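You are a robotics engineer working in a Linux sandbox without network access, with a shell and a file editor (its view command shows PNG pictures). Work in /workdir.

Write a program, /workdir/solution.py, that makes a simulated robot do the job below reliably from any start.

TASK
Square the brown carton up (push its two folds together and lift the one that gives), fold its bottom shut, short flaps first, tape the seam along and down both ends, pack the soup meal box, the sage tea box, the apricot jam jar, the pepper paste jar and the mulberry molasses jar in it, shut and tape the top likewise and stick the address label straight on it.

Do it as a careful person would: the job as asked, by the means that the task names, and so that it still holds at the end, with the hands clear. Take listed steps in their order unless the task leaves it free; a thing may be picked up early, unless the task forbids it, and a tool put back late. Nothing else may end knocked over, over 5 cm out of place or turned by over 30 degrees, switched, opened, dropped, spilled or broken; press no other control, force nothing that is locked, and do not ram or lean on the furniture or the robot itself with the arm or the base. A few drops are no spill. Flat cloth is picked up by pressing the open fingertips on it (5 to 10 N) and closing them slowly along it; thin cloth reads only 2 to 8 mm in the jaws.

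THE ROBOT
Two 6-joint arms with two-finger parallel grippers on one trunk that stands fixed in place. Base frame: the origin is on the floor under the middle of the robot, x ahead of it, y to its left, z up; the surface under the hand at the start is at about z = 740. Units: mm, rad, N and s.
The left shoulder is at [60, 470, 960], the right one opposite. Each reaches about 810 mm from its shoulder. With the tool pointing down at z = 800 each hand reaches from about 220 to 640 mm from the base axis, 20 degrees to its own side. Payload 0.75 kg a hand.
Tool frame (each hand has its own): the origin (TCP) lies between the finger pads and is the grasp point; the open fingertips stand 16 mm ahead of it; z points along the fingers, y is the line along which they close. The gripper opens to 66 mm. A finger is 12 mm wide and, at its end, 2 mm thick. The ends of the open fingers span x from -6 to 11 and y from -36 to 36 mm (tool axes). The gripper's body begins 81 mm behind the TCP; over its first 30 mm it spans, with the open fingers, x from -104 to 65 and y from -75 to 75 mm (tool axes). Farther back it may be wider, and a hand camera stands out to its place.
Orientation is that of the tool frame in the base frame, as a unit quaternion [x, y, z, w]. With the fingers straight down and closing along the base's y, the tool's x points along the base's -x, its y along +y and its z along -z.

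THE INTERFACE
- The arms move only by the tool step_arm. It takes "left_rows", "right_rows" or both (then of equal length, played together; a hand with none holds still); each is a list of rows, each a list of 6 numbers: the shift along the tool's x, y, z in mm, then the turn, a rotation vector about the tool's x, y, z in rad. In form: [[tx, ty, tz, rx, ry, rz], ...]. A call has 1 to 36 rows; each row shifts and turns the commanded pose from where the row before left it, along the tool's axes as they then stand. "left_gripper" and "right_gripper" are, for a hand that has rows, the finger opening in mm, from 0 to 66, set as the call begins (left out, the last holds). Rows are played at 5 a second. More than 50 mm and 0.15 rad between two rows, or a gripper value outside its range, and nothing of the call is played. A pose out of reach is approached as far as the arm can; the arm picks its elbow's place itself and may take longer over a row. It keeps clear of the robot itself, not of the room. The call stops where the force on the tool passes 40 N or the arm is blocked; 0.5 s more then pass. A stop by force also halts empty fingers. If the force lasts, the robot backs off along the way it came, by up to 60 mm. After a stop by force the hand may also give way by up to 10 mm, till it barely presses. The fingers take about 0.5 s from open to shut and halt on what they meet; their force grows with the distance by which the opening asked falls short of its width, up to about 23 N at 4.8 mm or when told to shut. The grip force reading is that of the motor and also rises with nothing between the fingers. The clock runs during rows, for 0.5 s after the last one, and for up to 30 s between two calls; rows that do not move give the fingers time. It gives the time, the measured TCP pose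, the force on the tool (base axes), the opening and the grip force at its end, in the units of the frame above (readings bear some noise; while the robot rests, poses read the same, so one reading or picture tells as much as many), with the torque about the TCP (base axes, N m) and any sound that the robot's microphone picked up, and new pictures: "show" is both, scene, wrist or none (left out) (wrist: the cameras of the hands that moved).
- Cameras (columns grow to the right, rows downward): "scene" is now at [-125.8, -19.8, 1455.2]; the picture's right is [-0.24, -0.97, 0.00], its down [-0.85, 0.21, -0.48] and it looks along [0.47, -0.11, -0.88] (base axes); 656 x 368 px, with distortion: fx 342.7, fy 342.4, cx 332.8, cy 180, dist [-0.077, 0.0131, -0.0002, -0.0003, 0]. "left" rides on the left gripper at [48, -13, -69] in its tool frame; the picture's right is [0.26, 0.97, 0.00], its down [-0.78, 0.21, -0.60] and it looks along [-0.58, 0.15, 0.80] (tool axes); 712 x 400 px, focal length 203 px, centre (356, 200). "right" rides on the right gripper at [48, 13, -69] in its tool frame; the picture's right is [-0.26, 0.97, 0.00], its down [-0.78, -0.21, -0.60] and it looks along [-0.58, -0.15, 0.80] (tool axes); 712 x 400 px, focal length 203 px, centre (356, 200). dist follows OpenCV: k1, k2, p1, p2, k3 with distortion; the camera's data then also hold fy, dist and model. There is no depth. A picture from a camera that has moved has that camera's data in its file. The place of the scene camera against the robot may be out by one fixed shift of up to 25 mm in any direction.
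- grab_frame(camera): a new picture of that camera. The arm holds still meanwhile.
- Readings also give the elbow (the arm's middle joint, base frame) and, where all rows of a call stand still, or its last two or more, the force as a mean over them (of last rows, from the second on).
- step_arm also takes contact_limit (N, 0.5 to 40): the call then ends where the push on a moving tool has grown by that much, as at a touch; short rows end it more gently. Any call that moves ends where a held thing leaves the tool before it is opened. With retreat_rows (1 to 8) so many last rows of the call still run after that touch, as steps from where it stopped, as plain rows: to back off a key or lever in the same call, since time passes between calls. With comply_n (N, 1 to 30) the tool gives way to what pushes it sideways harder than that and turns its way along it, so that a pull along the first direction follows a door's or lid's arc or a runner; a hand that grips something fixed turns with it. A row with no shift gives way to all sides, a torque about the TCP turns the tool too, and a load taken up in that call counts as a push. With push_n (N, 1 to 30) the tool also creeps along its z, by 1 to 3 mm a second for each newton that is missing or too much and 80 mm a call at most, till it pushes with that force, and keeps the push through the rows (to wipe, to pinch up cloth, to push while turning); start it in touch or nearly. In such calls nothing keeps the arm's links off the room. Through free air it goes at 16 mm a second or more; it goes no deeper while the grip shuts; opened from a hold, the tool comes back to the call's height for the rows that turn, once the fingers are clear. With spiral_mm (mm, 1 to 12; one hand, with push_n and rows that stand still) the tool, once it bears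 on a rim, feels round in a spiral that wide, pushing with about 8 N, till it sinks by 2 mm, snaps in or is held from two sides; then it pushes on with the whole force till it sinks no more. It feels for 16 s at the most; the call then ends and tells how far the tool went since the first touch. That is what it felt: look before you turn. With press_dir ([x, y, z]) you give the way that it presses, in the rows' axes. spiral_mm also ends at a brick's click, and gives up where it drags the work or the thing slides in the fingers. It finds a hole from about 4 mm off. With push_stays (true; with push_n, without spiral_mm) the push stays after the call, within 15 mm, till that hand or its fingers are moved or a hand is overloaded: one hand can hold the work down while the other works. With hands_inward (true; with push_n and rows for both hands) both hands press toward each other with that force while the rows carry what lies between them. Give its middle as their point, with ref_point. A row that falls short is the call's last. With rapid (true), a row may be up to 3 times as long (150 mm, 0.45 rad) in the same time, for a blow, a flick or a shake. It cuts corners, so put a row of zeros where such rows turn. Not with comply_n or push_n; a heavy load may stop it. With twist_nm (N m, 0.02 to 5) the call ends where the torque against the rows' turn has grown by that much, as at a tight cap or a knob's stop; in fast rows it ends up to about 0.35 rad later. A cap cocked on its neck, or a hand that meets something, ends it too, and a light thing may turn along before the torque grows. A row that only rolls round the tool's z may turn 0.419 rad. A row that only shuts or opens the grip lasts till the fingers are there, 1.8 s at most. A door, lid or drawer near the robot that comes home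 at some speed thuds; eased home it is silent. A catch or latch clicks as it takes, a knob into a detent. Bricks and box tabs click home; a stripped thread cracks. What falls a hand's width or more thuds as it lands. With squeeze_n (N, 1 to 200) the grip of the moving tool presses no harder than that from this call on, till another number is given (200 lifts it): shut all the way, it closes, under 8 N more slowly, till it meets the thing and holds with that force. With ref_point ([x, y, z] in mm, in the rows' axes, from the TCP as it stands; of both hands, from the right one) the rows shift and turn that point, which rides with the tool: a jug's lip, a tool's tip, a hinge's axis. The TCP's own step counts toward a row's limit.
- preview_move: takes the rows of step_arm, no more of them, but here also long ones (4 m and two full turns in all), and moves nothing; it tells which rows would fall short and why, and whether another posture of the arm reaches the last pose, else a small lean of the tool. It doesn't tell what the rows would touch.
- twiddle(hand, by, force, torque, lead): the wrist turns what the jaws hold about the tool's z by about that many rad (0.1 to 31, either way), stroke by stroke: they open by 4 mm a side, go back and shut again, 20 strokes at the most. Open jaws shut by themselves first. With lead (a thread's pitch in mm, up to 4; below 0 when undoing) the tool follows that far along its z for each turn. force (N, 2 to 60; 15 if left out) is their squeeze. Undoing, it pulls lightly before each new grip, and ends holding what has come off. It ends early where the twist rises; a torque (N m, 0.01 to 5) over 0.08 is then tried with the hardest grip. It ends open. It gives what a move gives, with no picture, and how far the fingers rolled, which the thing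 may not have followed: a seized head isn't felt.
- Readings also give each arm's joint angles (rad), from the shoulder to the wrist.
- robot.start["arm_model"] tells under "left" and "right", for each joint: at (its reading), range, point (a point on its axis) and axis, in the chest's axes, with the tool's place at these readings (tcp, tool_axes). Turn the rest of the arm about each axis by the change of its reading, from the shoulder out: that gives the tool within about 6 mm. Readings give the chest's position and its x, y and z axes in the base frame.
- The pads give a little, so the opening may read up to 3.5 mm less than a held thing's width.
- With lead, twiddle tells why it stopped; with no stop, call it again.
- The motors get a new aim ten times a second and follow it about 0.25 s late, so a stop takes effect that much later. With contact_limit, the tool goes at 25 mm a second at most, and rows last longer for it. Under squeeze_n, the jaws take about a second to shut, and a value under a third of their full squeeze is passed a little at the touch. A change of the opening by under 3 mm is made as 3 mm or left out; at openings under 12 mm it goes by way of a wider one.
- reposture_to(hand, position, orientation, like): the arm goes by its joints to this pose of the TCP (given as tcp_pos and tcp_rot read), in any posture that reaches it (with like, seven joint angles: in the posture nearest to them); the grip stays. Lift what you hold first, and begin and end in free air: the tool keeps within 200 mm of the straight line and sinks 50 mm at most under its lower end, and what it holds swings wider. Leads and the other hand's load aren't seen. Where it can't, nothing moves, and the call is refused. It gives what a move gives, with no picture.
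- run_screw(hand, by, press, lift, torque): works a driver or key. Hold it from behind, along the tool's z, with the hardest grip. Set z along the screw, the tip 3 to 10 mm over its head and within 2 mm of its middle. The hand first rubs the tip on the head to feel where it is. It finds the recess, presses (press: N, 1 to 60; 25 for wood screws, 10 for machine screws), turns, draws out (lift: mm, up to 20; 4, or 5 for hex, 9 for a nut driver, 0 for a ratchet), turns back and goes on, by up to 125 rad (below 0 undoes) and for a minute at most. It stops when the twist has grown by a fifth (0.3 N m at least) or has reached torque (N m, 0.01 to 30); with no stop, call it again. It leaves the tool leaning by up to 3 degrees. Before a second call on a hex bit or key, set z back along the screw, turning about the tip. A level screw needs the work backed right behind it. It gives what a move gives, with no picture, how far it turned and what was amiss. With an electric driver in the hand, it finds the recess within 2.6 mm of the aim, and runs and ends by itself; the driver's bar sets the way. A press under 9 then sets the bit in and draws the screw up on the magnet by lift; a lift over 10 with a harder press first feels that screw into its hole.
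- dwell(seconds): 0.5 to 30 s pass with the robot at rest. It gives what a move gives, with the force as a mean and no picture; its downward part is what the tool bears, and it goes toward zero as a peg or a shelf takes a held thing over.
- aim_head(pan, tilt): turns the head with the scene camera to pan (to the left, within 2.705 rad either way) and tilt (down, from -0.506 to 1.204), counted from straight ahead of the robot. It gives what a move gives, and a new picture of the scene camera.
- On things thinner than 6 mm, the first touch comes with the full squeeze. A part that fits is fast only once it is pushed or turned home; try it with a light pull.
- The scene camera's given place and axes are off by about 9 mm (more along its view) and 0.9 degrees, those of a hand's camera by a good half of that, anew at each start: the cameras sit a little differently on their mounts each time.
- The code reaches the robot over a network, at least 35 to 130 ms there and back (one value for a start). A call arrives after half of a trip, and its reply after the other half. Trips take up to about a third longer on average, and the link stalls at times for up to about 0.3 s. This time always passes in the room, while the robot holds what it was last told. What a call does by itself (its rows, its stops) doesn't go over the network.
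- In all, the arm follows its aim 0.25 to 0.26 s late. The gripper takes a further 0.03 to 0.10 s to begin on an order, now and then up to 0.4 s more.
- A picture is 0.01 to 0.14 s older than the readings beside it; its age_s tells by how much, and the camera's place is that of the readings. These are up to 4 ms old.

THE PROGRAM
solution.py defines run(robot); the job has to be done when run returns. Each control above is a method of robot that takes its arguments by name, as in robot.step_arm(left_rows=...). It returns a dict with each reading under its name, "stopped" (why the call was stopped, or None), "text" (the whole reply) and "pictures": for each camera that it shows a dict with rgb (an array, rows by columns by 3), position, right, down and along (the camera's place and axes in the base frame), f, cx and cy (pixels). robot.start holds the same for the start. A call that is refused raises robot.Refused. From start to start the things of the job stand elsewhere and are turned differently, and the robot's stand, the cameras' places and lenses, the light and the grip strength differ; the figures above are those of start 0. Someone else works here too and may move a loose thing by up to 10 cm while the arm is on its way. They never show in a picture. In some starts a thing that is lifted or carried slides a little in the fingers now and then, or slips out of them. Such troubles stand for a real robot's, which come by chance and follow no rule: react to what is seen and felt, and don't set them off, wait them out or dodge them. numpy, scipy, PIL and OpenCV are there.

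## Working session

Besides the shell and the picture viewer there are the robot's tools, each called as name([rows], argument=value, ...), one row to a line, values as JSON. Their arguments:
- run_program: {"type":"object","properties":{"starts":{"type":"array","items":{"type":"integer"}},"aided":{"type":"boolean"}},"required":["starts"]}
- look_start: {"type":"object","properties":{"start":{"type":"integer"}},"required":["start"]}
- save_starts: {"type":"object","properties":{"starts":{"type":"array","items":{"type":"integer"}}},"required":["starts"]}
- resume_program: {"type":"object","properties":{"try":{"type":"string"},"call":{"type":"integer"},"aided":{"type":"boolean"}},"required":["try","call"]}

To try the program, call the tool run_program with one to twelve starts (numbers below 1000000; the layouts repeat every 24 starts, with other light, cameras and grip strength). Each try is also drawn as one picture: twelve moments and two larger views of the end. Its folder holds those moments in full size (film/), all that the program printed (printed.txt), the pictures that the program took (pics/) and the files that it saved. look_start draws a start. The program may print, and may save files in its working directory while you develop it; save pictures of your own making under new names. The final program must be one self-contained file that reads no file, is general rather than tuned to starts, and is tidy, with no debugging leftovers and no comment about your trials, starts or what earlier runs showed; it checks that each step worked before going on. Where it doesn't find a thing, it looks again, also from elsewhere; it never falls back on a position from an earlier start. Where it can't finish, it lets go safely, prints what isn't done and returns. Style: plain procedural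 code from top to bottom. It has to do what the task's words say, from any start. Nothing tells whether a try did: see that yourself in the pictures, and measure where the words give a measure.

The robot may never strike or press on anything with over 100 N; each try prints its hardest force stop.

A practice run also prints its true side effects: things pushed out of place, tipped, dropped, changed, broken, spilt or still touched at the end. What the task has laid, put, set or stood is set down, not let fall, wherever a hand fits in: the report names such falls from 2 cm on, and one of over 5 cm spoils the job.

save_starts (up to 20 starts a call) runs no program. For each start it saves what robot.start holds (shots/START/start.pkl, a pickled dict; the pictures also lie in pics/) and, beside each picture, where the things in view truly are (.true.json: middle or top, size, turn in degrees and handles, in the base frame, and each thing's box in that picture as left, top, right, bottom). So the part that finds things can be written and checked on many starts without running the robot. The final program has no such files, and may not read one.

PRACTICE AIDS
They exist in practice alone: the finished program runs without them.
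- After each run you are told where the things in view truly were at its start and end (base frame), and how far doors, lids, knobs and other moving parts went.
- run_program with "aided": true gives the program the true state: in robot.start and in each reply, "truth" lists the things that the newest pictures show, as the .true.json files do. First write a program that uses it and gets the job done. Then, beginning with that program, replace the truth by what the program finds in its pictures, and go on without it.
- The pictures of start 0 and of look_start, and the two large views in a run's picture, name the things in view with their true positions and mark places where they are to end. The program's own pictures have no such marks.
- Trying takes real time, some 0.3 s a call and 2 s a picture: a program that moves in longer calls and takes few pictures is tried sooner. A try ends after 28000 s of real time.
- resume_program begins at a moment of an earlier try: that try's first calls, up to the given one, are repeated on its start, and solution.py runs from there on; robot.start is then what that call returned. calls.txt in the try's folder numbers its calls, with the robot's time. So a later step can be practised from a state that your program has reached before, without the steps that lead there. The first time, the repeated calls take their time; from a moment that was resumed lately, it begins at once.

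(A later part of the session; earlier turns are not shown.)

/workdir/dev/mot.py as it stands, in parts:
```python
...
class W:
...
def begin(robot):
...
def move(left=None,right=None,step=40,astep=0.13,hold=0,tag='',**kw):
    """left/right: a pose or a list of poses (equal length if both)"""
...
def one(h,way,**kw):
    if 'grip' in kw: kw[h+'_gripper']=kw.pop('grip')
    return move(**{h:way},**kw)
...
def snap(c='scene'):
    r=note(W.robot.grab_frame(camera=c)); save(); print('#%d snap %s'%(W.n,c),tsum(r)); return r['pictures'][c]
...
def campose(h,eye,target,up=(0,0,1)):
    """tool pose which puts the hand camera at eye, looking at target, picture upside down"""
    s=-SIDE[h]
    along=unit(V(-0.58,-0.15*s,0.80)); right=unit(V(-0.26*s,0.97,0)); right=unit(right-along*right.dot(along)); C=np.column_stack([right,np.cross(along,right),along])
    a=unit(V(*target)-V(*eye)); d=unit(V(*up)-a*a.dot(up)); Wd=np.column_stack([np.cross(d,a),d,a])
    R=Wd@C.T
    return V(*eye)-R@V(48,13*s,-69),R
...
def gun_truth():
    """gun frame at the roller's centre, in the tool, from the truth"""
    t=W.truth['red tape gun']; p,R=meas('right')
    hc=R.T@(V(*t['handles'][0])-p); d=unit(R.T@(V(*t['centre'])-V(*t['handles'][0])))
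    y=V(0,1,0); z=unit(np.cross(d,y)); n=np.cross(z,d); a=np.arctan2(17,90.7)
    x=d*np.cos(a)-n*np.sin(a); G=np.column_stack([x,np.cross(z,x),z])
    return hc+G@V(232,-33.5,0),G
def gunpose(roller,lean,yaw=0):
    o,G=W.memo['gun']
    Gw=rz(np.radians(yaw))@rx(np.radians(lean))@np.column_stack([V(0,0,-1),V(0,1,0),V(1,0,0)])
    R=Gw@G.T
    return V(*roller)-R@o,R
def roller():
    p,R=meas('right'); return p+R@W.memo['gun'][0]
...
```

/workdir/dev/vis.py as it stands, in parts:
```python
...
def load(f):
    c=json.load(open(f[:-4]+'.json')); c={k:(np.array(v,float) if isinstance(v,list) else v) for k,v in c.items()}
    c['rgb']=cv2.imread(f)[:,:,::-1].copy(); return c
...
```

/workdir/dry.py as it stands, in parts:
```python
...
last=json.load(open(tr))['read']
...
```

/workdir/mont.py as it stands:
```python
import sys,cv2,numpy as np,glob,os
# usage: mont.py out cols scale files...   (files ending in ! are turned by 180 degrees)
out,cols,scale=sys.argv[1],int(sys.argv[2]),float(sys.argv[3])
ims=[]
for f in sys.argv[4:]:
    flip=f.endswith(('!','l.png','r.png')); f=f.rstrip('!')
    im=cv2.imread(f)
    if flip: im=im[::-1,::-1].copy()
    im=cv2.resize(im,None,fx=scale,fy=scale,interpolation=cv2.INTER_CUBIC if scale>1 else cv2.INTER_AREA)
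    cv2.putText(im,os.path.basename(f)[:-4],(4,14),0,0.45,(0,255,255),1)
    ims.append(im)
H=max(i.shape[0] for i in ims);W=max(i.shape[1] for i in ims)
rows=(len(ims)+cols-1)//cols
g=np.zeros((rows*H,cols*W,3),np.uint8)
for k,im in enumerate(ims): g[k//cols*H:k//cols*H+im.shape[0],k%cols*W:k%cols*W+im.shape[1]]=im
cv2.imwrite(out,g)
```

```bash
cd /workdir; cat dev/job.py; cat dev/vis.py; cat dry.py; cat m; cat solution.py; tail -5 runs/042*/calls.txt
```

```text
from mot import *
def shiftgood(n,to,z,fix=(0,0),yaw=None):
    c=C(n); p=V(c[0],c[1],z)
    if yaw is None: yaw=-60 if 'jar' in n else (T(n)['yaw']+90+150)%180-150
    R=reachori('left',p+V(0,0,60),yaw)
    one('left',[(p+V(0,0,110),R),(p+V(0,0,60),R)],grip=66)
    e=meas('left')[0]-W.cmd['left'][0]
    shift('left',[-e[0]+fix[0],-e[1]+fix[1],-25],step=10,show='wrist')
    shift('left',[0,0,-35],step=12,show='wrist')
    grip('left',0,hold=4)
    shift('left',[0,0,90],step=25)
    q=V(*to,z+2)
    one('left',[(q+V(0,0,90),R),(q+V(0,0,20),R)])
    one('left',(q-V(0,0,3),R),step=8)
    grip('left',66)
    shift('left',[0,0,100])
def drag(to):
    c,Z=cframe(); R=ori(90,0); p=c+Z@V(0,-60,0); d=V(*to,c[2])-c
    one('right',[tip([*p[:2],900],R),tip([*p[:2],766],R)],grip=66)
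    touch('right',V(0,0,-35)); shift('right',[0,0,-4])
    shift('right',d,step=12)
    shift('right',[0,0,100],show='scene')
def theta():
    for t in W.last['truth']:
        if t['name'] in('brown carton left wall','brown carton right wall'): return t['now']
    for t in W.last['truth']:
        if t['name']=='brown carton back wall': return 180-t['now']
def square(slide=60):
    c,Z=cframe(); c[2]=740
    RL=Z@ori(-90,37,-90); RR=Z@ori(90,36)
    L=c+Z@V(-14,110,0); Rr=c+Z@V(-6,-260,0)
    move(left=tip(L+V(0,25,90),RL),right=tip(Rr+V(0,-25,90),RR),left_gripper=0,right_gripper=46)
    move(left=tip(L+V(0,14,18),RL),right=tip(Rr+V(0,-22,18),RR),step=15)
    touch('left',V(0,0,-35)),touch('right',V(0,0,-35))
    move(left=(W.cmd['left'][0]+Z@V(-6,-22,-3),RL),right=(W.cmd['right'][0]+Z@V(0,26,0),RR),step=5)
    z0=meas('right')[0][2]
    shift('right',[0,0,26],step=6)
    shift('right',Z@V(0,20,0),step=4,show='scene')
    p=meas('right')[0]; p0=V(W.cmd['right'][0][0],p[1]-3,z0); od=W.cmd['right'][0][1]-p[1]; l0=W.cmd['left'][0]
    def at(a,o=0,dz=0,s=0):
        t=np.radians(a); return p0+Z@V(0,150*(1-np.cos(t))+o-s*slide,150*np.sin(t)-5+dz),RR
    one('right',[at(20,od*0.7),at(35,od*0.4)],step=8,show='scene')
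    move(right=[at(50,6,0,.2),at(65,3,0,.5),at(75,2,0,.8),at(83,2,-2,1)],left=[(l0+Z@V(4,-s*slide,2),RL) for s in(.2,.5,.8,1)],step=8,show='both')
    shift('left',Z@V(0,25,8),step=8); shift('left',Z@V(-20,110,110),show='scene')
    one('right',at(90,3,-2,1),step=5,show='both')
    top=V(W.cmd['right'][0][0],*meas('right')[0][1:])
    def over(a,dz=0):
        t=np.radians(a); return top+Z@V(0,-150*np.cos(t)+3,150*(np.sin(t)-1)+dz),RR
    one('right',[over(100,-4),over(110,-4),over(117,-4)],step=5,show='both')
    wait(10)
    one('right',[over(105,3),over(90,6)],step=5,show='scene')
    shift('right',Z@V(0,-50,30),show='scene')
    wait(3); snap()
def cstate():
    """centre and frame of the carton from the truth"""
    l,r=C('brown carton left wall'),C('brown carton right wall')
    return (l+r)/2,unit(l-r)
def sq_pose(h,c,Z,beta,phi,half):
    R=Z@squeeze_ori(h,beta,phi,True)
    return tip(c+Z@V(0,SIDE[h]*half,0),R)
def both(c,Z,beta,phi,half): return {h:sq_pose(h,c,Z,beta,phi,half) for h in SIDE}
def bothway(lst,**kw): return move(left=[p['left'] for p in lst],right=[p['right'] for p in lst],**kw)
def cz(z=917):
    c,y=cstate(); c[2]=z
    return c,rz(np.radians((T('brown carton')['yaw']+90+90)%180-90))
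import numpy as np, cv2, json
from kin import *
def load(f):
    c=json.load(open(f[:-4]+'.json')); c={k:(np.array(v,float) if isinstance(v,list) else v) for k,v in c.items()}
    c['rgb']=cv2.imread(f)[:,:,::-1].copy(); return c
def axes(c): return np.column_stack([c['right'],c['down'],c['along']])
def proj(c,P):
    Q=(np.asarray(P,float)-c['position'])@axes(c); x=Q[...,0]/Q[...,2]; y=Q[...,1]/Q[...,2]
    if 'dist' in c:
        k1,k2,p1,p2,k3=c['dist'][:5]; r=x*x+y*y; g=1+r*(k1+r*(k2+r*k3))
        x,y=x*g+2*p1*x*y+p2*(r+2*x*x), y*g+p1*(r+2*y*y)+2*p2*x*y
    return np.stack([c['f']*x+c['cx'],c.get('fy',c['f'])*y+c['cy']],-1)
def ray(c,uv):
    uv=np.asarray(uv,float); x0=(uv[...,0]-c['cx'])/c['f']; y0=(uv[...,1]-c['cy'])/c.get('fy',c['f']); x,y=x0,y0
    if 'dist' in c:
        k1,k2,p1,p2,k3=c['dist'][:5]
        for _ in range(12):
            r=x*x+y*y; g=1+r*(k1+r*(k2+r*k3))
            x,y=(x0-2*p1*x*y-p2*(r+2*x*x))/g,(y0-p1*(r+2*y*y)-2*p2*x*y)/g
    return np.stack([x,y,np.ones_like(x)],-1)@axes(c).T
def onz(c,uv,z):
    d=ray(c,uv); return c['position']+d*((z-c['position'][2])/d[...,2])[...,None]
def rect(c,o,ex,ey,xr,yr,res=0.5,grid=20):
    X,Y=np.meshgrid(np.arange(xr[0],xr[1],res),np.arange(yr[1],yr[0],-res))
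    uv=proj(c,V(*o)+X[...,None]*V(*ex)+Y[...,None]*V(*ey)).astype(np.float32)
    im=cv2.remap(c['rgb'],uv[...,0]-0.5,uv[...,1]-0.5,cv2.INTER_CUBIC)[:,:,::-1].copy()
    if grid:
        for x in range(int(np.ceil(xr[0]/grid))*grid,int(xr[1]),grid):
            for y in range(int(np.ceil(yr[0]/grid))*grid,int(yr[1]),grid):
                cv2.circle(im,(int((x-xr[0])/res),int((yr[1]-y)/res)),1,(255,255,0),-1)
            if x%(2*grid)==0: cv2.putText(im,str(x),(int((x-xr[0])/res)-8,12),0,0.35,(255,255,0),1)
        for y in range(int(np.ceil(yr[0]/grid))*grid,int(yr[1]),grid): cv2.putText(im,str(y),(0,int((yr[1]-y)/res)+4),0,0.35,(255,255,0),1)
    return im
"""dry.py RUN N : kinematic dry run of solution.py from the saved state N of a run"""
import sys,glob,pickle,os,json; sys.path.insert(0,'/workdir/dev'); sys.path.insert(0,'/workdir')
import mot; from mot import *
run=glob.glob('/workdir/runs/%s*'%sys.argv[1])[0]; n=int(sys.argv[2])
st=pickle.load(open(run+'/st/%04d.pkl'%n,'rb'))
tr=sorted(f for f in glob.glob(run+'/im/*.true') if int(os.path.basename(f)[:3])<=n)[-1]
last=json.load(open(tr))['read']
class Fake:
    def __init__(s):
        s.P=dict(st['cmd']); s.q={h:np.delete(np.array(last[h+'_joint angles']),2) for h in SIDE}; s.start=s.read(); s.start['time_s']=st['t']
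    def read(s):
        r=dict(time_s=1,text='',stopped=None,pictures={},truth=list(st['truth'].values()))
        for h in SIDE:
            q=ik(h,*s.P[h],near=s.q[h]); s.q[h]=s.q[h] if q is None else q
            r.update({h+'_tcp_pos':s.P[h][0].tolist(),h+'_tcp_rot':Rot.from_matrix(s.P[h][1]).as_quat().tolist(),h+'_ft_force':[0,0,0],h+'_gripper_width':0,h+'_joint angles':np.insert(s.q[h],2,0).tolist()})
        return r
    def step_arm(s,**k):
        for h in SIDE:
            for w in k.get(h+'_rows',[]):
                p,R=s.P[h]; s.P[h]=(p+R@V(*w[:3]),R@Rot.from_rotvec(w[3:]).as_matrix())
                q=ik(h,*s.P[h],near=s.q[h]); s.q[h]=s.q[h] if q is None else q
        return s.read()
    def grab_frame(s,camera): r=s.read(); r['pictures']={camera:dict(rgb=np.zeros((4,4,3),np.uint8))}; return r
    def aim_head(s,**k): return s.grab_frame('scene')
    def dwell(s,**k): return s.read()
    def reposture_to(s,hand,position,orientation,**k):
        s.P[hand]=(V(*position),Rot.from_quat(orientation).as_matrix()); s.q[hand]=ik(hand,*s.P[hand]); return s.read()
os.makedirs('/workdir/tmp/dry',exist_ok=True); os.chdir('/workdir/tmp/dry')
import io,contextlib,solution
with contextlib.redirect_stdout(io.StringIO()) as o:
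    try: solution.run(Fake()); err='dry run ok'
    except Exception as e:
        import traceback; err=traceback.format_exc().split('\n'); err='\n'.join([l for l in err if 'solution.py' in l]+err[-2:])
print(err)
#!/bin/bash
# m run cols scale names...
r=$(ls -d /workdir/runs/$1*|head -1); c=$2; s=$3; shift 3; f=""
for n in "$@"; do f="$f $(ls $r/im/$n.png)"; done
rm -f /workdir/tmp/m.png; python3 /workdir/mont.py /workdir/tmp/m.png $c $s $f
import sys; sys.path.insert(0,'/workdir/dev')
from job import *
def run(robot):
    begin(robot)
    c,Z=cz()
    def arc(s,a,r=58,out=0,dz=0,y=0):
        t=np.radians(a); return tip(c+Z@V(s*(75-r*np.sin(t)+(5+out)*np.cos(t)),y,r*np.cos(t)+(5+out)*np.sin(t)+dz),ori(90,30,0) if s>0 else ori(-70,50,0))
    shift('left',[0,30,50])
    one('left',jpath('left',arc(-1,30,58,35,20,40)),grip=0,show='scene')
    one('left',[arc(-1,a,y=35) for a in (30,50,70)],step=8,show='scene')
    one('left',[arc(-1,a,y=35) for a in (90,112)],step=8,show='both')
    wait(20)
    move(right=[arc(1,a,y=-25) for a in(70,40)]+[arc(1,40,58,40,40,-100)],left=[arc(-1,a,y=25) for a in (70,40)]+[arc(-1,40,58,20,40,60)],step=15,show='scene')
    c,Z=cz()
    def hold(x,z,y=70): return tip(c+Z@V(x,y,z),Z@ori(-90,55,0))
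    one('left',jpath('left',hold(0,85)),grip=56,show='scene')
    one('left',[hold(-3,-18)],step=10,show='both')
93 212.4 s step_arm
94 233.1 s dwell
95 236.2 s step_arm
96 241.8 s step_arm
97 244.7 s step_arm
```

```bash
cd /workdir; ls runs/042*/im | tail; ls runs/010*/im | tail -30; cat runs/010*/calls.txt; ls runs/010*; python3 - <<'E'
import json,glob
d=json.load(open(sorted(glob.glob('/workdir/runs/042*/im/*.true'))[-1]))
for t in d['truth']: print(t)
d=json.load(open(glob.glob('/workdir/shots/0/pics/*scene.true.json')[0]))
for t in d['things']: print(t)
E
```

```text
033s.json
033s.png
034.true
034s.json
034s.png
035.true
035l.json
035l.png
035s.json
035s.png
008r.json
008r.png
008s.json
008s.png
009.true
009r.json
009r.png
009s.json
009s.png
010.true
010r.json
010r.png
010s.json
010s.png
011.true
011l.json
011l.png
012.true
012r.json
012r.png
012s.json
012s.png
013.true
013l.json
013l.png
014.true
014r.json
014r.png
014s.json
014s.png
1 3.3 s step_arm
2 4.5 s aim_head
3 5.7 s step_arm
4 7.1 s step_arm
5 9.2 s step_arm
6 12.1 s step_arm
7 15.1 s step_arm
8 18.1 s step_arm
9 20.2 s step_arm
10 24.0 s step_arm
11 24.2 s grab_frame
12 27.8 s step_arm
13 27.9 s grab_frame
14 31.5 s step_arm
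calls.txt
film
film.png
im
pics
printed.txt
solution.py
st
{'name': 'brown carton', 'centre': [251.0, -187.0, 866.0], 'size': [220.0, 101.0, 4.0], 'yaw': -105.0, 'tilt': 90, 'foot_top_z': [816.0, 917.0]}
{'name': 'soup meal box', 'centre': [447.0, 15.0, 754.0], 'size': [52.0, 85.0, 28.0], 'yaw': -43.0, 'tilt': 0, 'foot_top_z': [740.0, 768.0]}
{'name': 'brown carton inside', 'top': [325.0, -207.0, 911.0], 'size': [208.0, 138.0], 'yaw': -105.0}
{'name': 'sage tea box', 'centre': [385.0, 181.0, 753.0], 'size': [50.0, 80.0, 26.0], 'yaw': 118.0, 'tilt': 0, 'foot_top_z': [740.0, 766.0]}
{'name': 'apricot jam jar', 'centre': [268.0, 204.0, 770.0], 'size': [52.0, 52.0, 61.0], 'yaw': 156.0, 'tilt': 0, 'foot_top_z': [740.0, 801.0]}
{'name': 'pepper paste jar', 'centre': [531.0, 94.0, 770.0], 'size': [52.0, 52.0, 61.0], 'yaw': 77.0, 'tilt': 0, 'foot_top_z': [740.0, 801.0]}
{'name': 'mulberry molasses jar', 'centre': [291.0, 307.0, 770.0], 'size': [52.0, 52.0, 61.0], 'yaw': -91.0, 'tilt': 0, 'foot_top_z': [740.0, 801.0]}
{'name': 'address label', 'centre': [520.0, -15.0, 815.0], 'size': [76.0, 114.0, 0.0], 'yaw': -90.0, 'tilt': 0, 'foot_top_z': [814.0, 816.0]}
{'name': 'brown carton left bottom flap', 'centre': [343.0, -138.0, 913.0], 'handles': [[357.0, -174.0, 914.0]], 'moves': 'turns', 'axis': [0.96, -0.29, 0.0], 'pivot': [354.0, -102.0, 913.0], 'now': 89.7, 'shut_open': [90.0, 0.0]}
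{'name': 'brown carton front bottom flap', 'centre': [288.0, -197.0, 917.0], 'handles': [[326.0, -171.0, 917.0]], 'moves': 'turns', 'axis': [0.26, 0.96, 0.0], 'pivot': [251.0, -187.0, 917.0], 'now': 90.0, 'shut_open': [90.0, 0.0]}
{'name': 'brown carton left wall', 'centre': [354.0, -102.0, 866.0], 'moves': 'turns', 'axis': [0.0, 0.0, 1.0], 'pivot': [425.0, -125.0, 866.0], 'now': 88.3, 'shut_open': [90.0, 0.0]}
{'name': 'brown carton back bottom flap', 'centre': [361.0, -222.0, 920.0], 'handles': [[323.0, -248.0, 922.0]], 'moves': 'turns', 'axis': [-0.26, -0.96, 0.0], 'pivot': [398.0, -232.0, 917.0], 'now': 85.5, 'shut_open': [90.0, 0.0]}
{'name': 'brown carton back wall', 'centre': [398.0, -232.0, 866.0], 'moves': 'turns', 'axis': [0.0, 0.0, 1.0], 'pivot': [367.0, -337.0, 866.0], 'now': 91.7, 'shut_open': [90.0, 0.0]}
{'name': 'brown carton right bottom flap', 'centre': [306.0, -281.0, 913.0], 'handles': [[292.0, -245.0, 914.0]], 'moves': 'turns', 'axis': [-0.96, 0.29, 0.0], 'pivot': [295.0, -317.0, 913.0], 'now': 89.7, 'shut_open': [90.0, 0.0]}
{'name': 'brown carton left top flap', 'centre': [354.0, -101.0, 781.0], 'handles': [[355.0, -100.0, 752.0]], 'moves': 'turns', 'axis': [-0.96, 0.29, 0.0], 'pivot': [354.0, -102.0, 820.0], 'now': -1.2, 'shut_open': [90.0, 0.0]}
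{'name': 'brown carton front top flap', 'centre': [252.0, -188.0, 778.0], 'handles': [[252.0, -188.0, 748.0]], 'moves': 'turns', 'axis': [-0.26, -0.96, 0.0], 'pivot': [251.0, -187.0, 816.0], 'now': 1.1, 'shut_open': [90.0, 0.0]}
{'name': 'brown carton', 'centre': [395.0, -225.0, 742.0], 'size': [220.0, 101.0, 4.0], 'yaw': -90.0, 'tilt': 0, 'foot_top_z': [740.0, 743.0]}
{'name': 'soup meal box', 'centre': [424.0, 32.0, 754.0], 'size': [52.0, 85.0, 28.0], 'yaw': -46.0, 'tilt': 0, 'foot_top_z': [740.0, 768.0], 'box': [236, 112, 276, 146]}
{'name': 'brown carton inside', 'top': [350.0, -225.0, 818.0], 'size': [208.0, 138.0], 'yaw': -90.0}
{'name': 'sage tea box', 'centre': [385.0, 181.0, 753.0], 'size': [50.0, 80.0, 26.0], 'yaw': 118.0, 'tilt': 0, 'foot_top_z': [740.0, 766.0], 'box': [180, 136, 217, 173]}
{'name': 'apricot jam jar', 'centre': [268.0, 204.0, 770.0], 'size': [52.0, 52.0, 61.0], 'yaw': 156.0, 'tilt': 0, 'foot_top_z': [740.0, 801.0], 'box': [173, 178, 205, 210]}
{'name': 'pepper paste jar', 'centre': [531.0, 94.0, 770.0], 'size': [52.0, 52.0, 61.0], 'yaw': 77.0, 'tilt': 0, 'foot_top_z': [740.0, 801.0], 'box': [213, 83, 239, 113]}
{'name': 'mulberry molasses jar', 'centre': [290.0, 120.0, 770.0], 'size': [52.0, 52.0, 61.0], 'yaw': -90.0, 'tilt': 0, 'foot_top_z': [740.0, 801.0], 'box': [211, 162, 240, 193]}
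{'name': 'address label', 'centre': [520.0, -15.0, 815.0], 'size': [76.0, 114.0, 0.0], 'yaw': -90.0, 'tilt': 0, 'foot_top_z': [814.0, 816.0], 'box': [246, 63, 284, 101]}
{'name': 'brown carton left bottom flap', 'centre': [310.0, -190.0, 748.0], 'handles': [[280.0, -214.0, 749.0]], 'moves': 'turns', 'axis': [0.0, -1.0, 0.03], 'pivot': [348.0, -190.0, 748.0], 'now': 0.0, 'shut_open': [90.0, 0.0], 'box': [321, 129, 387, 167]}
{'name': 'brown carton left wall', 'centre': [395.0, -190.0, 748.0], 'moves': 'turns', 'axis': [-1.0, 0.0, 0.0], 'pivot': [395.0, -265.0, 749.0], 'now': 2.0, 'shut_open': [90.0, 0.0], 'box': [311, 101, 378, 143]}
{'name': 'brown carton front bottom flap', 'centre': [306.0, -225.0, 742.0], 'handles': [[276.0, -189.0, 742.0]], 'moves': 'turns', 'axis': [0.0, 1.0, 0.0], 'pivot': [344.0, -225.0, 742.0], 'now': 0.0, 'shut_open': [90.0, 0.0], 'box': [322, 132, 413, 170]}
{'name': 'brown carton left top flap', 'centre': [480.0, -190.0, 748.0], 'handles': [[510.0, -190.0, 748.0]], 'moves': 'turns', 'axis': [0.0, 1.0, -0.03], 'pivot': [442.0, -190.0, 748.0], 'now': 0.0, 'shut_open': [90.0, 0.0], 'box': [307, 82, 365, 113]}
{'name': 'brown carton front top flap', 'centre': [484.0, -225.0, 742.0], 'handles': [[514.0, -225.0, 742.0]], 'moves': 'turns', 'axis': [0.0, -1.0, 0.0], 'pivot': [446.0, -225.0, 742.0], 'now': 0.0, 'shut_open': [90.0, 0.0], 'box': [306, 82, 367, 111]}
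{'name': 'label feeder', 'centre': [546.0, -15.0, 777.0], 'size': [120.0, 118.0, 75.0], 'yaw': -90.0, 'tilt': 0, 'foot_top_z': [740.0, 815.0], 'box': [238, 55, 293, 111]}
{'name': 'brown carton back bottom flap', 'centre': [306.0, -375.0, 751.0], 'handles': [[276.0, -411.0, 751.0]], 'moves': 'turns', 'axis': [0.0, -1.0, 0.0], 'pivot': [344.0, -375.0, 751.0], 'now': 0.0, 'shut_open': [90.0, 0.0], 'box': [379, 114, 468, 155]}
{'name': 'brown carton back wall', 'centre': [395.0, -375.0, 751.0], 'moves': 'turns', 'axis': [-1.0, 0.0, 0.0], 'pivot': [395.0, -485.0, 749.0], 'now': 178.0, 'shut_open': [90.0, 0.0], 'box': [366, 85, 457, 131]}
```

View /workdir/start0/pics/000_scene.png

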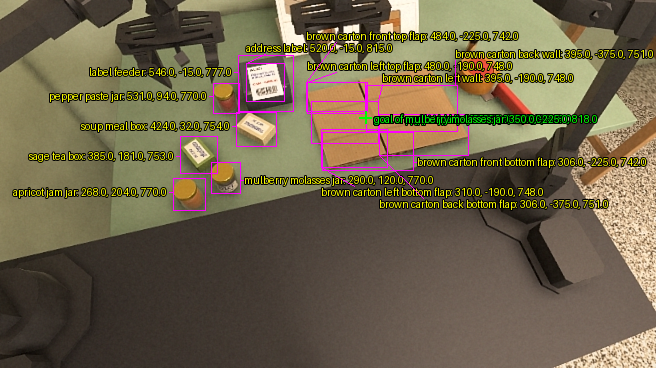

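```bash
cd /workdir; cat runs/010*/solution.py; cat runs/010*/printed.txt; ./m 010 2 1 003r 011l 013l 014s
```

```text
import sys; sys.path.insert(0,'/workdir/dev')
from mot import *
def gun():
    t=W.truth['red tape gun']; d=unit(V(*t['centre'])-V(*t['handles'][0])); p,R=meas('right')
    print('   gun handle in tool',R.T@(V(*t['handles'][0])-p),'dir',(R.T@d*100),t['foot_top_z'],'T',W.last['right_ft_torque'],'w',W.last['right_gripper_width'])
def run(robot):
    begin(robot); W.nogun=False
    G=rz(np.radians(10)); c=V(325,-639,769)
    R=ori(10,0); p=c+G@V(-5,0,0)
    move(left=(V(300,100,930),ori(-60,20)),right=(p+V(0,0,120),R))
    head(-0.5,0.85)
    one('right',(p+V(0,0,30),R))
    e=meas('right')[0]-W.cmd['right'][0]; p=p-e*V(1,1,0)
    one('right',(p,R),step=10)
    grip('right',0,hold=5,show='wrist'); gun()
    L=245
    for a in (30,60,80):
        one('right',[(p+G@V(L*(1-np.cos(t)),0,L*np.sin(t)-8),R) for t in np.radians(np.arange(a-25,a+1,5))],step=15,show='both'); gun()
    shift('right',[0,0,70],step=10,show='both'); gun()
    one('right',(V(400,-330,1100),ori(0,0)),step=20,show='both'); gun(); snap('left')
    one('right',(V(400,-430,1080),ori(0,0,0)@rx(np.radians(-50))),step=20,astep=0.06,show='both'); gun(); snap('left')
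    one('right',(V(400,-330,1100),ori(0,0)),step=20,astep=0.06,show='both'); gun()
#1  l [303 101 928] e[ 3  1 -2] [0 0 1] F[ 4 -6  0] w66 r [ 317 -632  883] e[-3  7 -6] [2 0 0] F[-5  3  0] w66 
#2 head C[395, -225, 742] y-90 t0 backwall=178 gun[414, -606, 769] y10 t0 leftwall=2
#3  r [ 321 -636  798] e[ 1  4 -1] [1 0 0] F[ 1 -1  2] w66 
#4  r [ 323 -637  768] e[ 4  7 -1] [1 0 0] F[2 0 3] w66 
#5  r [ 322 -637  767] e[ 3  7 -2] [1 0 0] F[1 0 5] w22 C[395, -225, 742] y-90 t0 backwall=178 gun[414, -605, 769] y9 t0 rightwall=2
   gun handle in tool [-2.7 -0.7 -2.2] dir [-98.5  17.    1.4] [740.0, 798.0] T [0.23, 0.09, 0.02] w 22.0
#6  r [ 344 -632  868] e[ -7   6 -15] [2 2 0] F[-1  0 -7] w22 C[395, -225, 742] y-90 t0 backwall=178 gun[432, -600, 828] y10 t24 rightwall=2
   gun handle in tool [-7.  -0.7  2.2] dir [-90.8  15.6  39. ] [737.0, 920.0] T [-0.1, 0.09, 0.06] w 22.0
#7  r [ 433 -620  963] e[ -7   2 -10] [1 1 0] F[-7  2 -4] w22 C[395, -225, 742] y-90 t0 backwall=178 gun[494, -592, 877] y10 t55 rightwall=2
   gun handle in tool [-11.   -1.1   8.7] dir [-57.3  16.7  80.3] [734.0, 1021.0] T [-0.09, 0.12, 0.05] w 22.0
#8  r [ 513 -607  990] e[ -6   1 -12] [1 1 0] F[-10   2  -6] w22 C[395, -225, 742] y-90 t0 backwall=178 gun[553, -583, 890] y11 t69 leftwall=2
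   gun handle in tool [-11.4  -1.1  13.1] dir [-36.2  15.9  91.8] [735.0, 1044.0] T [-0.14, 0.15, 0.02] w 22.0
#9  r [ 515 -608 1060] e[ -3   1 -12] [1 1 0] F[-12   4  -9] w22 C[395, -225, 742] y-90 t0 gun[546, -584, 955] y14 t76 leftwall=2
   gun handle in tool [-11.2  -1.6  15. ] dir [-26.8  17.3  94.8] [798.0, 1112.0] T [-0.11, 0.15, 0.07] w 22.0
#10  r [ 401 -332 1088] e[  1  -2 -12] [0 2 0] F[ 5  1 -5] w22 C[395, -225, 742] y-90 t0 backwall=178 gun[434, -314, 982] y1 t76 leftwall=2
   gun handle in tool [-11.3   1.   14.3] dir [-26.4  17.6  94.8] [825.0, 1138.0] T [-0.05, 0.09, 0.03] w 22.0
#11 snap left C[395, -225, 742] y-90 t0 backwall=178 gun[434, -314, 982] y0 t76 leftwall=2
#12  r [ 398 -434 1076] e[-2 -4 -4] [0 0 0] F[ 1  1 -1] w22 C[395, -225, 742] y-90 t0 backwall=178 gun[432, -345, 1016] y71 t82 leftwall=2
   gun handle in tool [-10.9  -1.9  15.5] dir [-24.4  15.1  95.8] [866.0, 1167.0] T [-0.62, 0.2, -0.06] w 22.0
#13 snap left C[395, -225, 742] y-90 t0 backwall=178 gun[432, -344, 1017] y71 t82 leftwall=2
#14  r [ 397 -332 1093] e[-3 -2 -7] [1 1 0] F[-7 -2 -9] w22 C[395, -225, 742] y-90 t0 backwall=178 gun[428, -313, 987] y-1 t77 leftwall=2
   gun handle in tool [-10.4   1.3  15.1] dir [-24.   17.   95.6] [831.0, 1143.0] T [-0.03, 0.13, 0.09] w 22.0ls: cannot access '/workdir/runs/010_start0/im/003r.png': No such file or directory
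```

View /workdir/tmp/m.png

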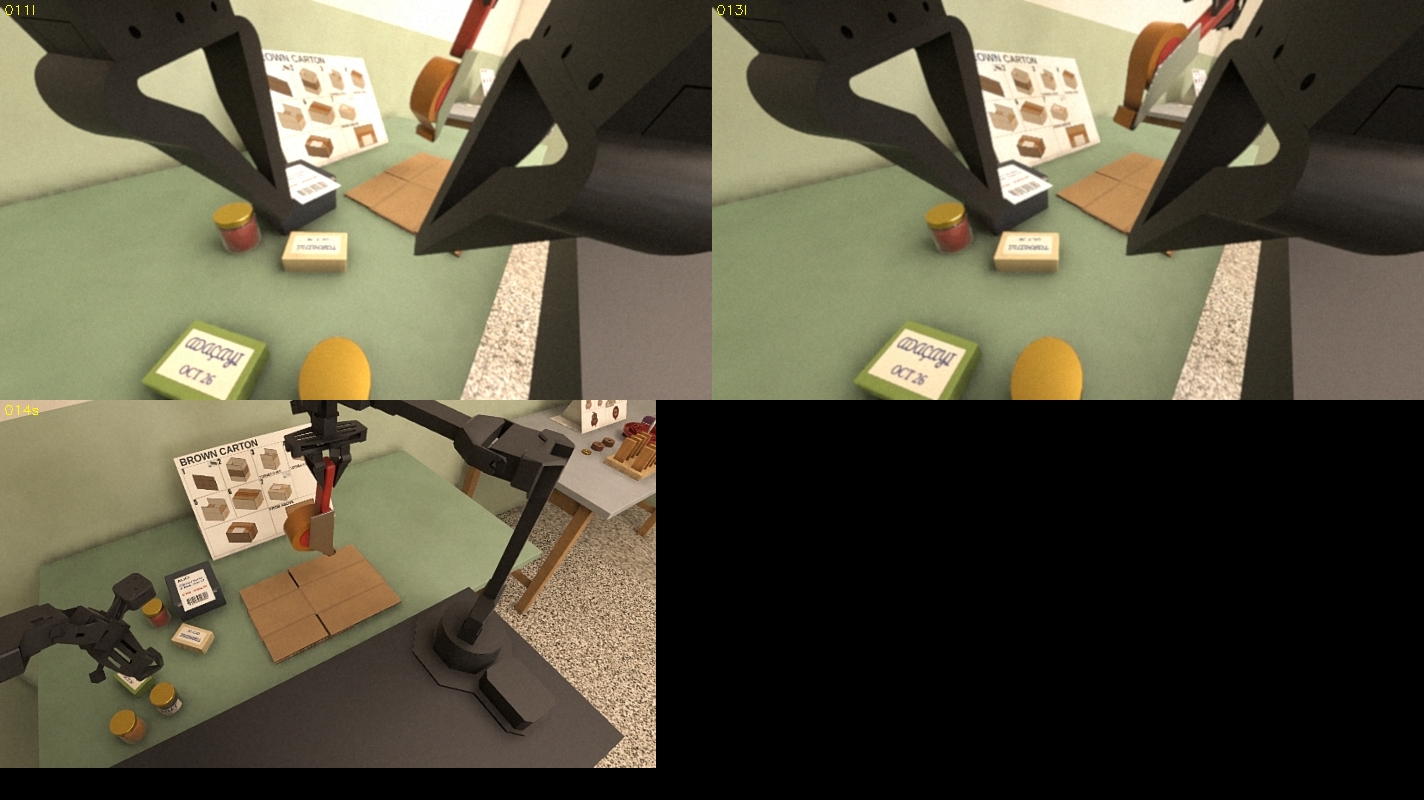

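```bash
cd /workdir; ls tmp; for r in 003 004 005 006 007 008 009; do echo $r; ls runs/$r*/im 2>/dev/null | grep png | tr '\n' ' '; echo; done; ls runs/010*/im | grep png | tr '\n' ' '
```

```text
a.png
a.py
b.png
dry
lay.png
m.png
scenes.png
003

004

005

006

007

008

009

000l.png 000r.png 000s.png 002s.png 005r.png 006r.png 006s.png 007r.png 007s.png 008r.png 008s.png 009r.png 009s.png 010r.png 010s.png 011l.png 012r.png 012s.png 013l.png 014r.png 014s.png 
```

```bash
cd /workdir; for r in 003 004 005 006 007 008 009; do echo $r; ls runs/$r*/pics 2>/dev/null | grep png | tr '\n' ' '; echo; done; ./m 010 2 1 005r 008r 010r 012s
```

```text
003
000_left.png 000_right.png 000_scene.png 003_scene.png 004_right.png 005_right.png 006_right.png 007_right.png 009_right.png 010_right.png 011_right.png 013_right.png 014_left.png 016_left.png 017_left.png 018_left.png 
004
000_left.png 000_right.png 000_scene.png 002_scene.png 003_right.png 004_right.png 007_right.png 008_right.png 009_right.png 011_right.png 012_right.png 013_right.png 
005
000_left.png 000_right.png 000_scene.png 002_scene.png 003_left.png 003_right.png 003_scene.png 007_left.png 007_right.png 007_scene.png 008_scene.png 009_scene.png 010_scene.png 011_scene.png 012_scene.png 013_scene.png 014_scene.png 015_scene.png 016_scene.png 017_scene.png 
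006
000_left.png 000_right.png 000_scene.png 002_scene.png 010_left.png 010_right.png 010_scene.png 011_scene.png 012_scene.png 013_scene.png 014_scene.png 015_scene.png 016_scene.png 017_scene.png 018_scene.png 019_scene.png 020_scene.png 021_scene.png 022_scene.png 
007
000_left.png 000_right.png 000_scene.png 003_scene.png 010_left.png 010_right.png 010_scene.png 011_scene.png 012_scene.png 013_scene.png 014_scene.png 015_scene.png 016_scene.png 017_scene.png 018_scene.png 019_scene.png 020_scene.png 
008
023_scene.png 024_scene.png 025_scene.png 026_scene.png 027_scene.png 028_scene.png 031_scene.png 032_scene.png 033_scene.png 034_scene.png 035_right.png 035_scene.png 038_scene.png 
009
000_left.png 000_right.png 000_scene.png 002_scene.png 003_right.png 004_right.png 005_right.png 006_right.png 008_right.png 011_right.png 012_right.png 012_scene.png 013_right.png 013_scene.png 014_right.png 014_scene.png 
```

View /workdir/tmp/m.png

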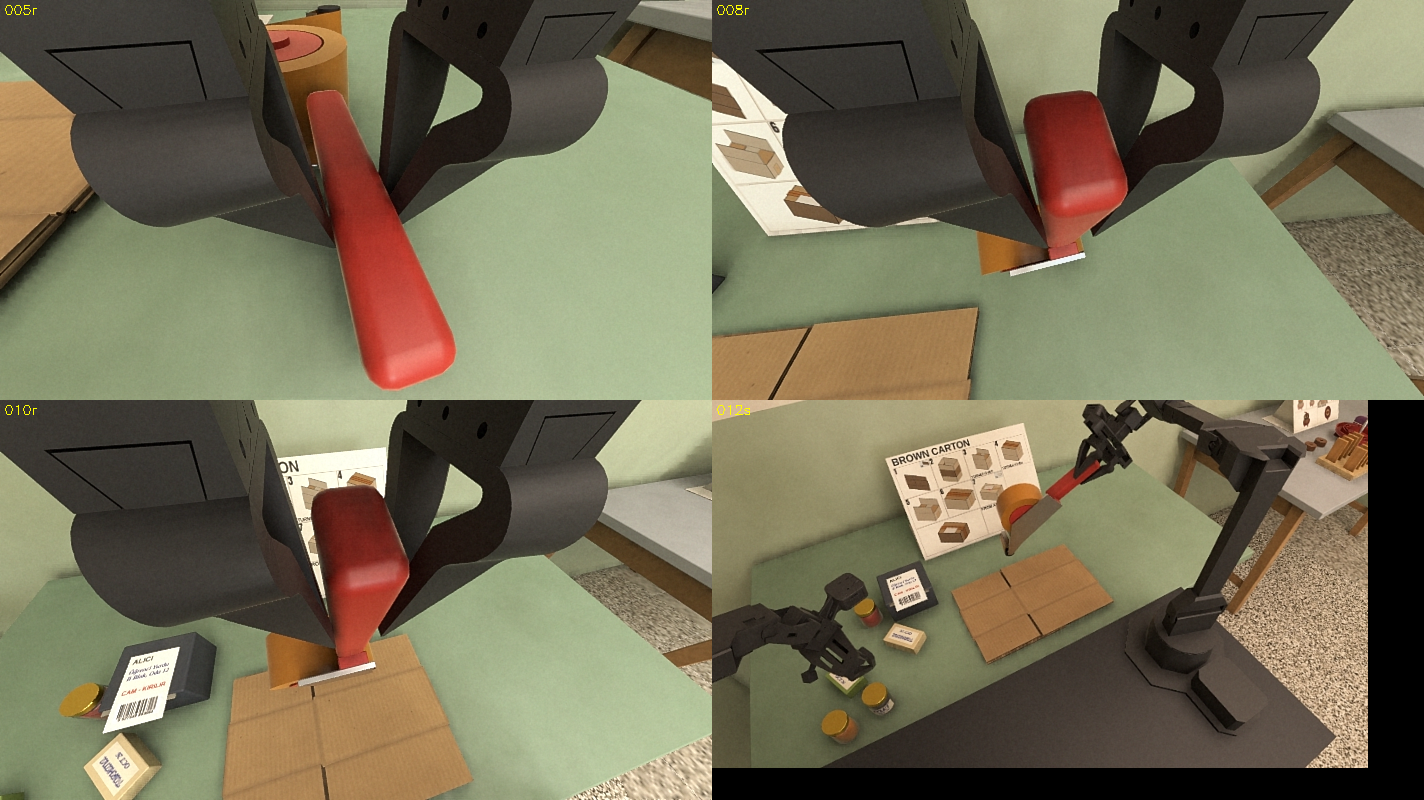

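```bash
cd /workdir; python3 mont.py tmp/m.png 2 1 runs/009*/pics/003_right.png runs/009*/pics/004_right.png runs/009*/pics/005_right.png runs/009*/pics/006_right.png
```

```text
(no output)
```

View /workdir/tmp/m.png

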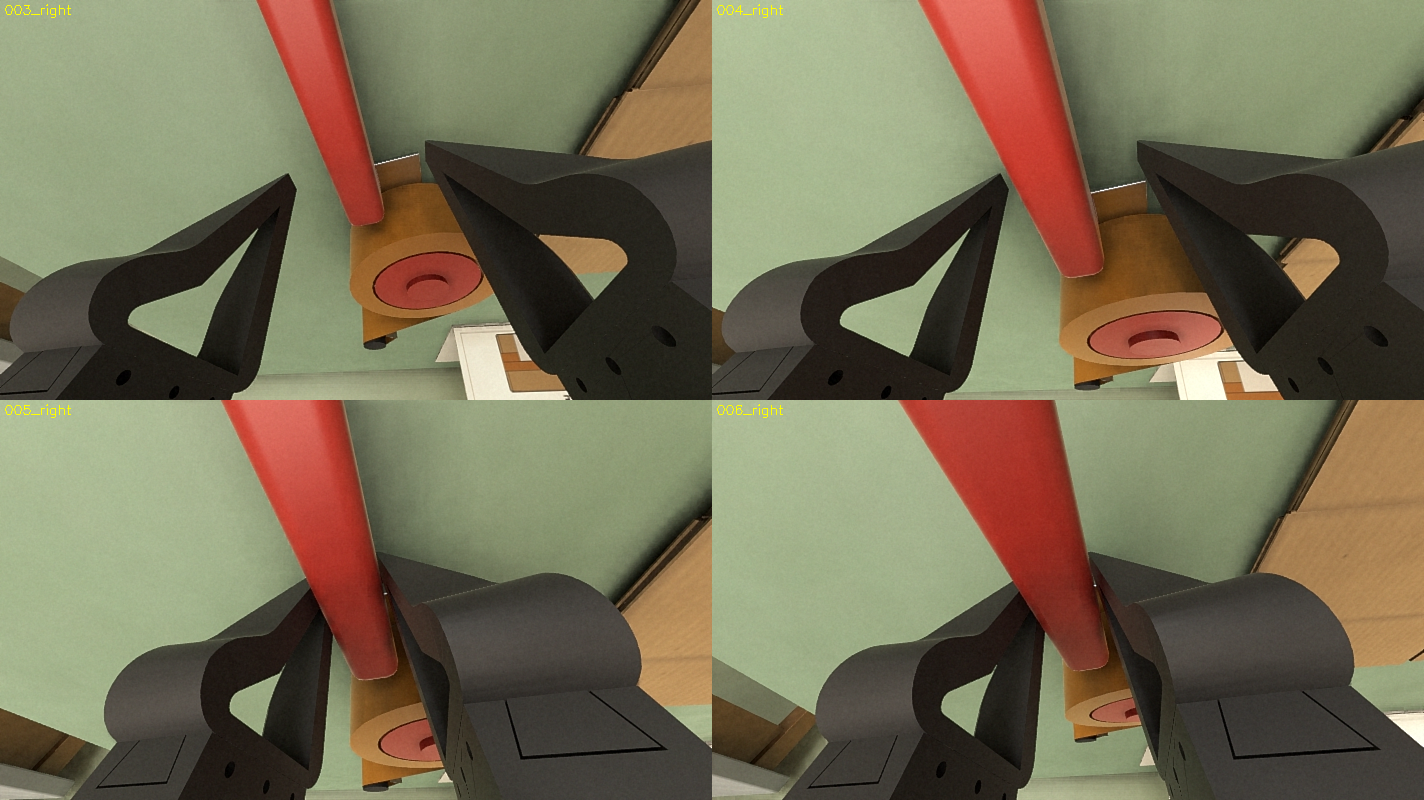

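```bash
cd /workdir; cat runs/004*/solution.py | head -40; python3 mont.py tmp/m.png 3 0.6 runs/004*/pics/00[34789]_right.png runs/004*/pics/01[123]_right.png runs/003*/pics/007_right.png
```

```text
import sys; sys.path.insert(0,'/workdir/dev')
from mot import *
def run(robot):
    begin(robot)
    move(left=(V(300,300,1030),ori(0)),right=(V(400,-300,1000),ori(0)))
    head(-0.3,0.85)
    # sheet
    for e,t in (([560,-230,960],[760,-230,880]),([600,-290,900],[720,-290,790])):
        one('right',campose('right',e,t),show='wrist')
    one('right',(V(450,-500,950),ori(0)))
    # gun nose from above and around
    for e,t,u in (([540,-590,920],[540,-590,770],(1,0,0)),([520,-500,880],[530,-590,770],(0,-1,1)),([540,-470,830],[530,-590,770],(0,-1,1)),([440,-600,960],[440,-600,770],(0,-1,0)),([330,-630,930],[330,-630,770],(0,-1,0))):
        one('right',campose('right',e,t,u),show='wrist')
    one('right',(V(330,-638,900),ori(25)),show='wrist')
    print(W.truth['red tape gun'])
```

View /workdir/tmp/m.png

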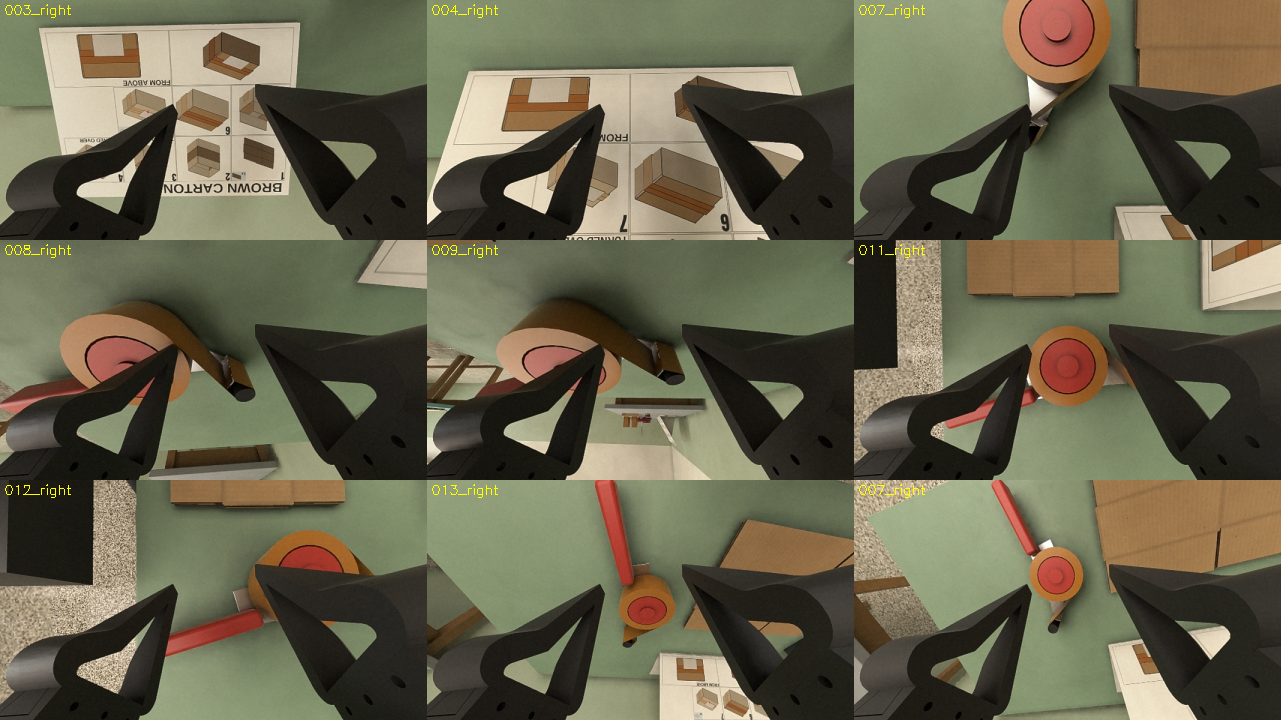

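```bash
cd /workdir; python3 - <<'E'
import cv2,numpy as np,glob
d=glob.glob('runs/004*')[0]
a=cv2.imread(d+'/pics/007_right.png')[60:280,230:450]
b=cv2.imread(d+'/pics/008_right.png')[100:320,250:470]
c=cv2.imread(d+'/pics/009_right.png')[90:310,250:470]
e=cv2.imread(glob.glob('runs/003*')[0]+'/pics/007_right.png')[70:290,230:450]
im=np.hstack([cv2.resize(x,None,fx=1.7,fy=1.7,interpolation=cv2.INTER_CUBIC) for x in (a,b,c,e)])
im=(255*(im/255.)**0.6).astype(np.uint8)
cv2.imwrite('tmp/m.png',im)
E
```

```text
(no output)
```

View /workdir/tmp/m.png

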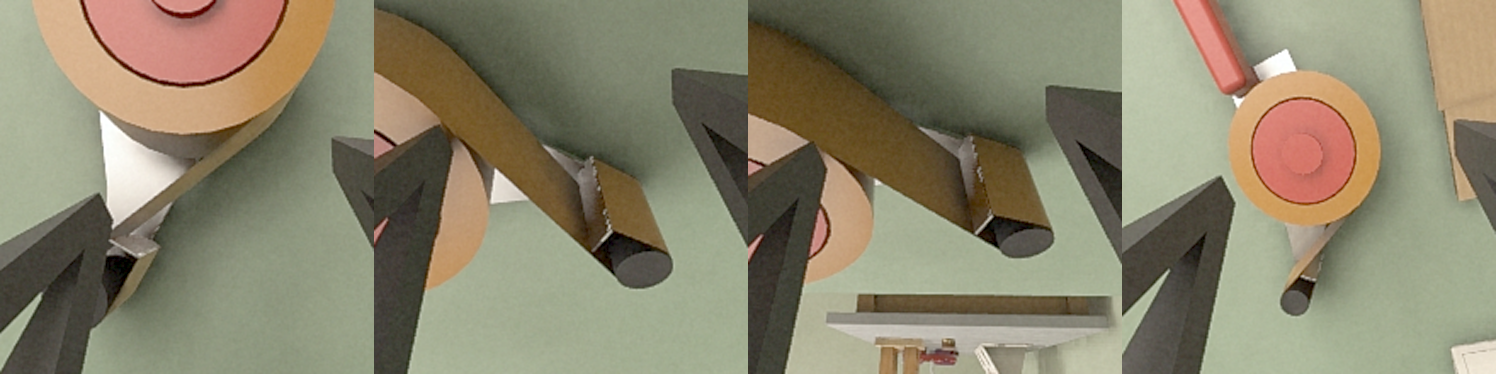

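```bash
cd /workdir; cat > solution.py <<'E'
import sys; sys.path.insert(0,'/workdir/dev')
from job import *
def run(robot):
    begin(robot); W.nogun=False
    W.memo['gun']=gun_truth(); print(W.memo['gun'][0],W.memo['gun'][1]*100)
    def at(y,z,lean): return gunpose(V(400,y,z),lean,0)
    move(left=campose('left',(330,-60,830),(400,-330,770),(0,0,-1)),right=at(-230,800,10))
    one('right',at(-230,750,10),step=8,show='both'); print(roller()); snap('left')
    one('right',at(-330,750,10),step=8,show='scene'); print(roller()); snap('left')
    one('right',at(-360,800,10),step=8,show='scene'); print(roller()); snap('left')
    one('right',at(-360,800,-20),step=15,show='scene'); print(roller()); snap('left')
    one('right',at(-380,820,-20),step=8,show='scene'); print(roller()); snap('left')
    print([t['name'] for t in W.last['truth']]); print(W.last['text'])
E
python3 dry.py 010 14
```

```text
  File "/workdir/solution.py", line 7, in run
RuntimeError: reach left -0.15 [[0.99, 0.14, 1.88, 0.03, 0.77, -0.08], [0.8, 0.43, 1.69, 0.85, 0.9, -0.34], [0.76, 0.76, 1.56, 1.56, 1.11, -0.42], [0.87, 1.1, 1.38, 2.26, 1.31, -0.31]]
```

```bash
cd /workdir; sed -i "s/campose('left',(330,-60,830),(400,-330,770),(0,0,-1))/campose('left',(290,-130,860),(400,-300,790))/" solution.py; python3 dry.py 010 14
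```

```text
  File "/workdir/solution.py", line 7, in run
RuntimeError: reach left -1.00 [[0.99, 0.14, 1.88, 0.03, 0.77, -0.08], [1.07, 0.35, 1.67, -0.03, 0.71, -0.01], [1.13, 0.58, 1.41, -0.1, 0.69, 0.04], [1.18, 0.84, 1.04, -0.14, 0.75, 0.06], None]
```

```bash
cd /workdir; sed -i "s/campose('left',(290,-130,860),(400,-300,790))/campose('left',(300,-90,870),(400,-290,830))/" solution.py; python3 dry.py 010 14
```

```text
dry run ok
```

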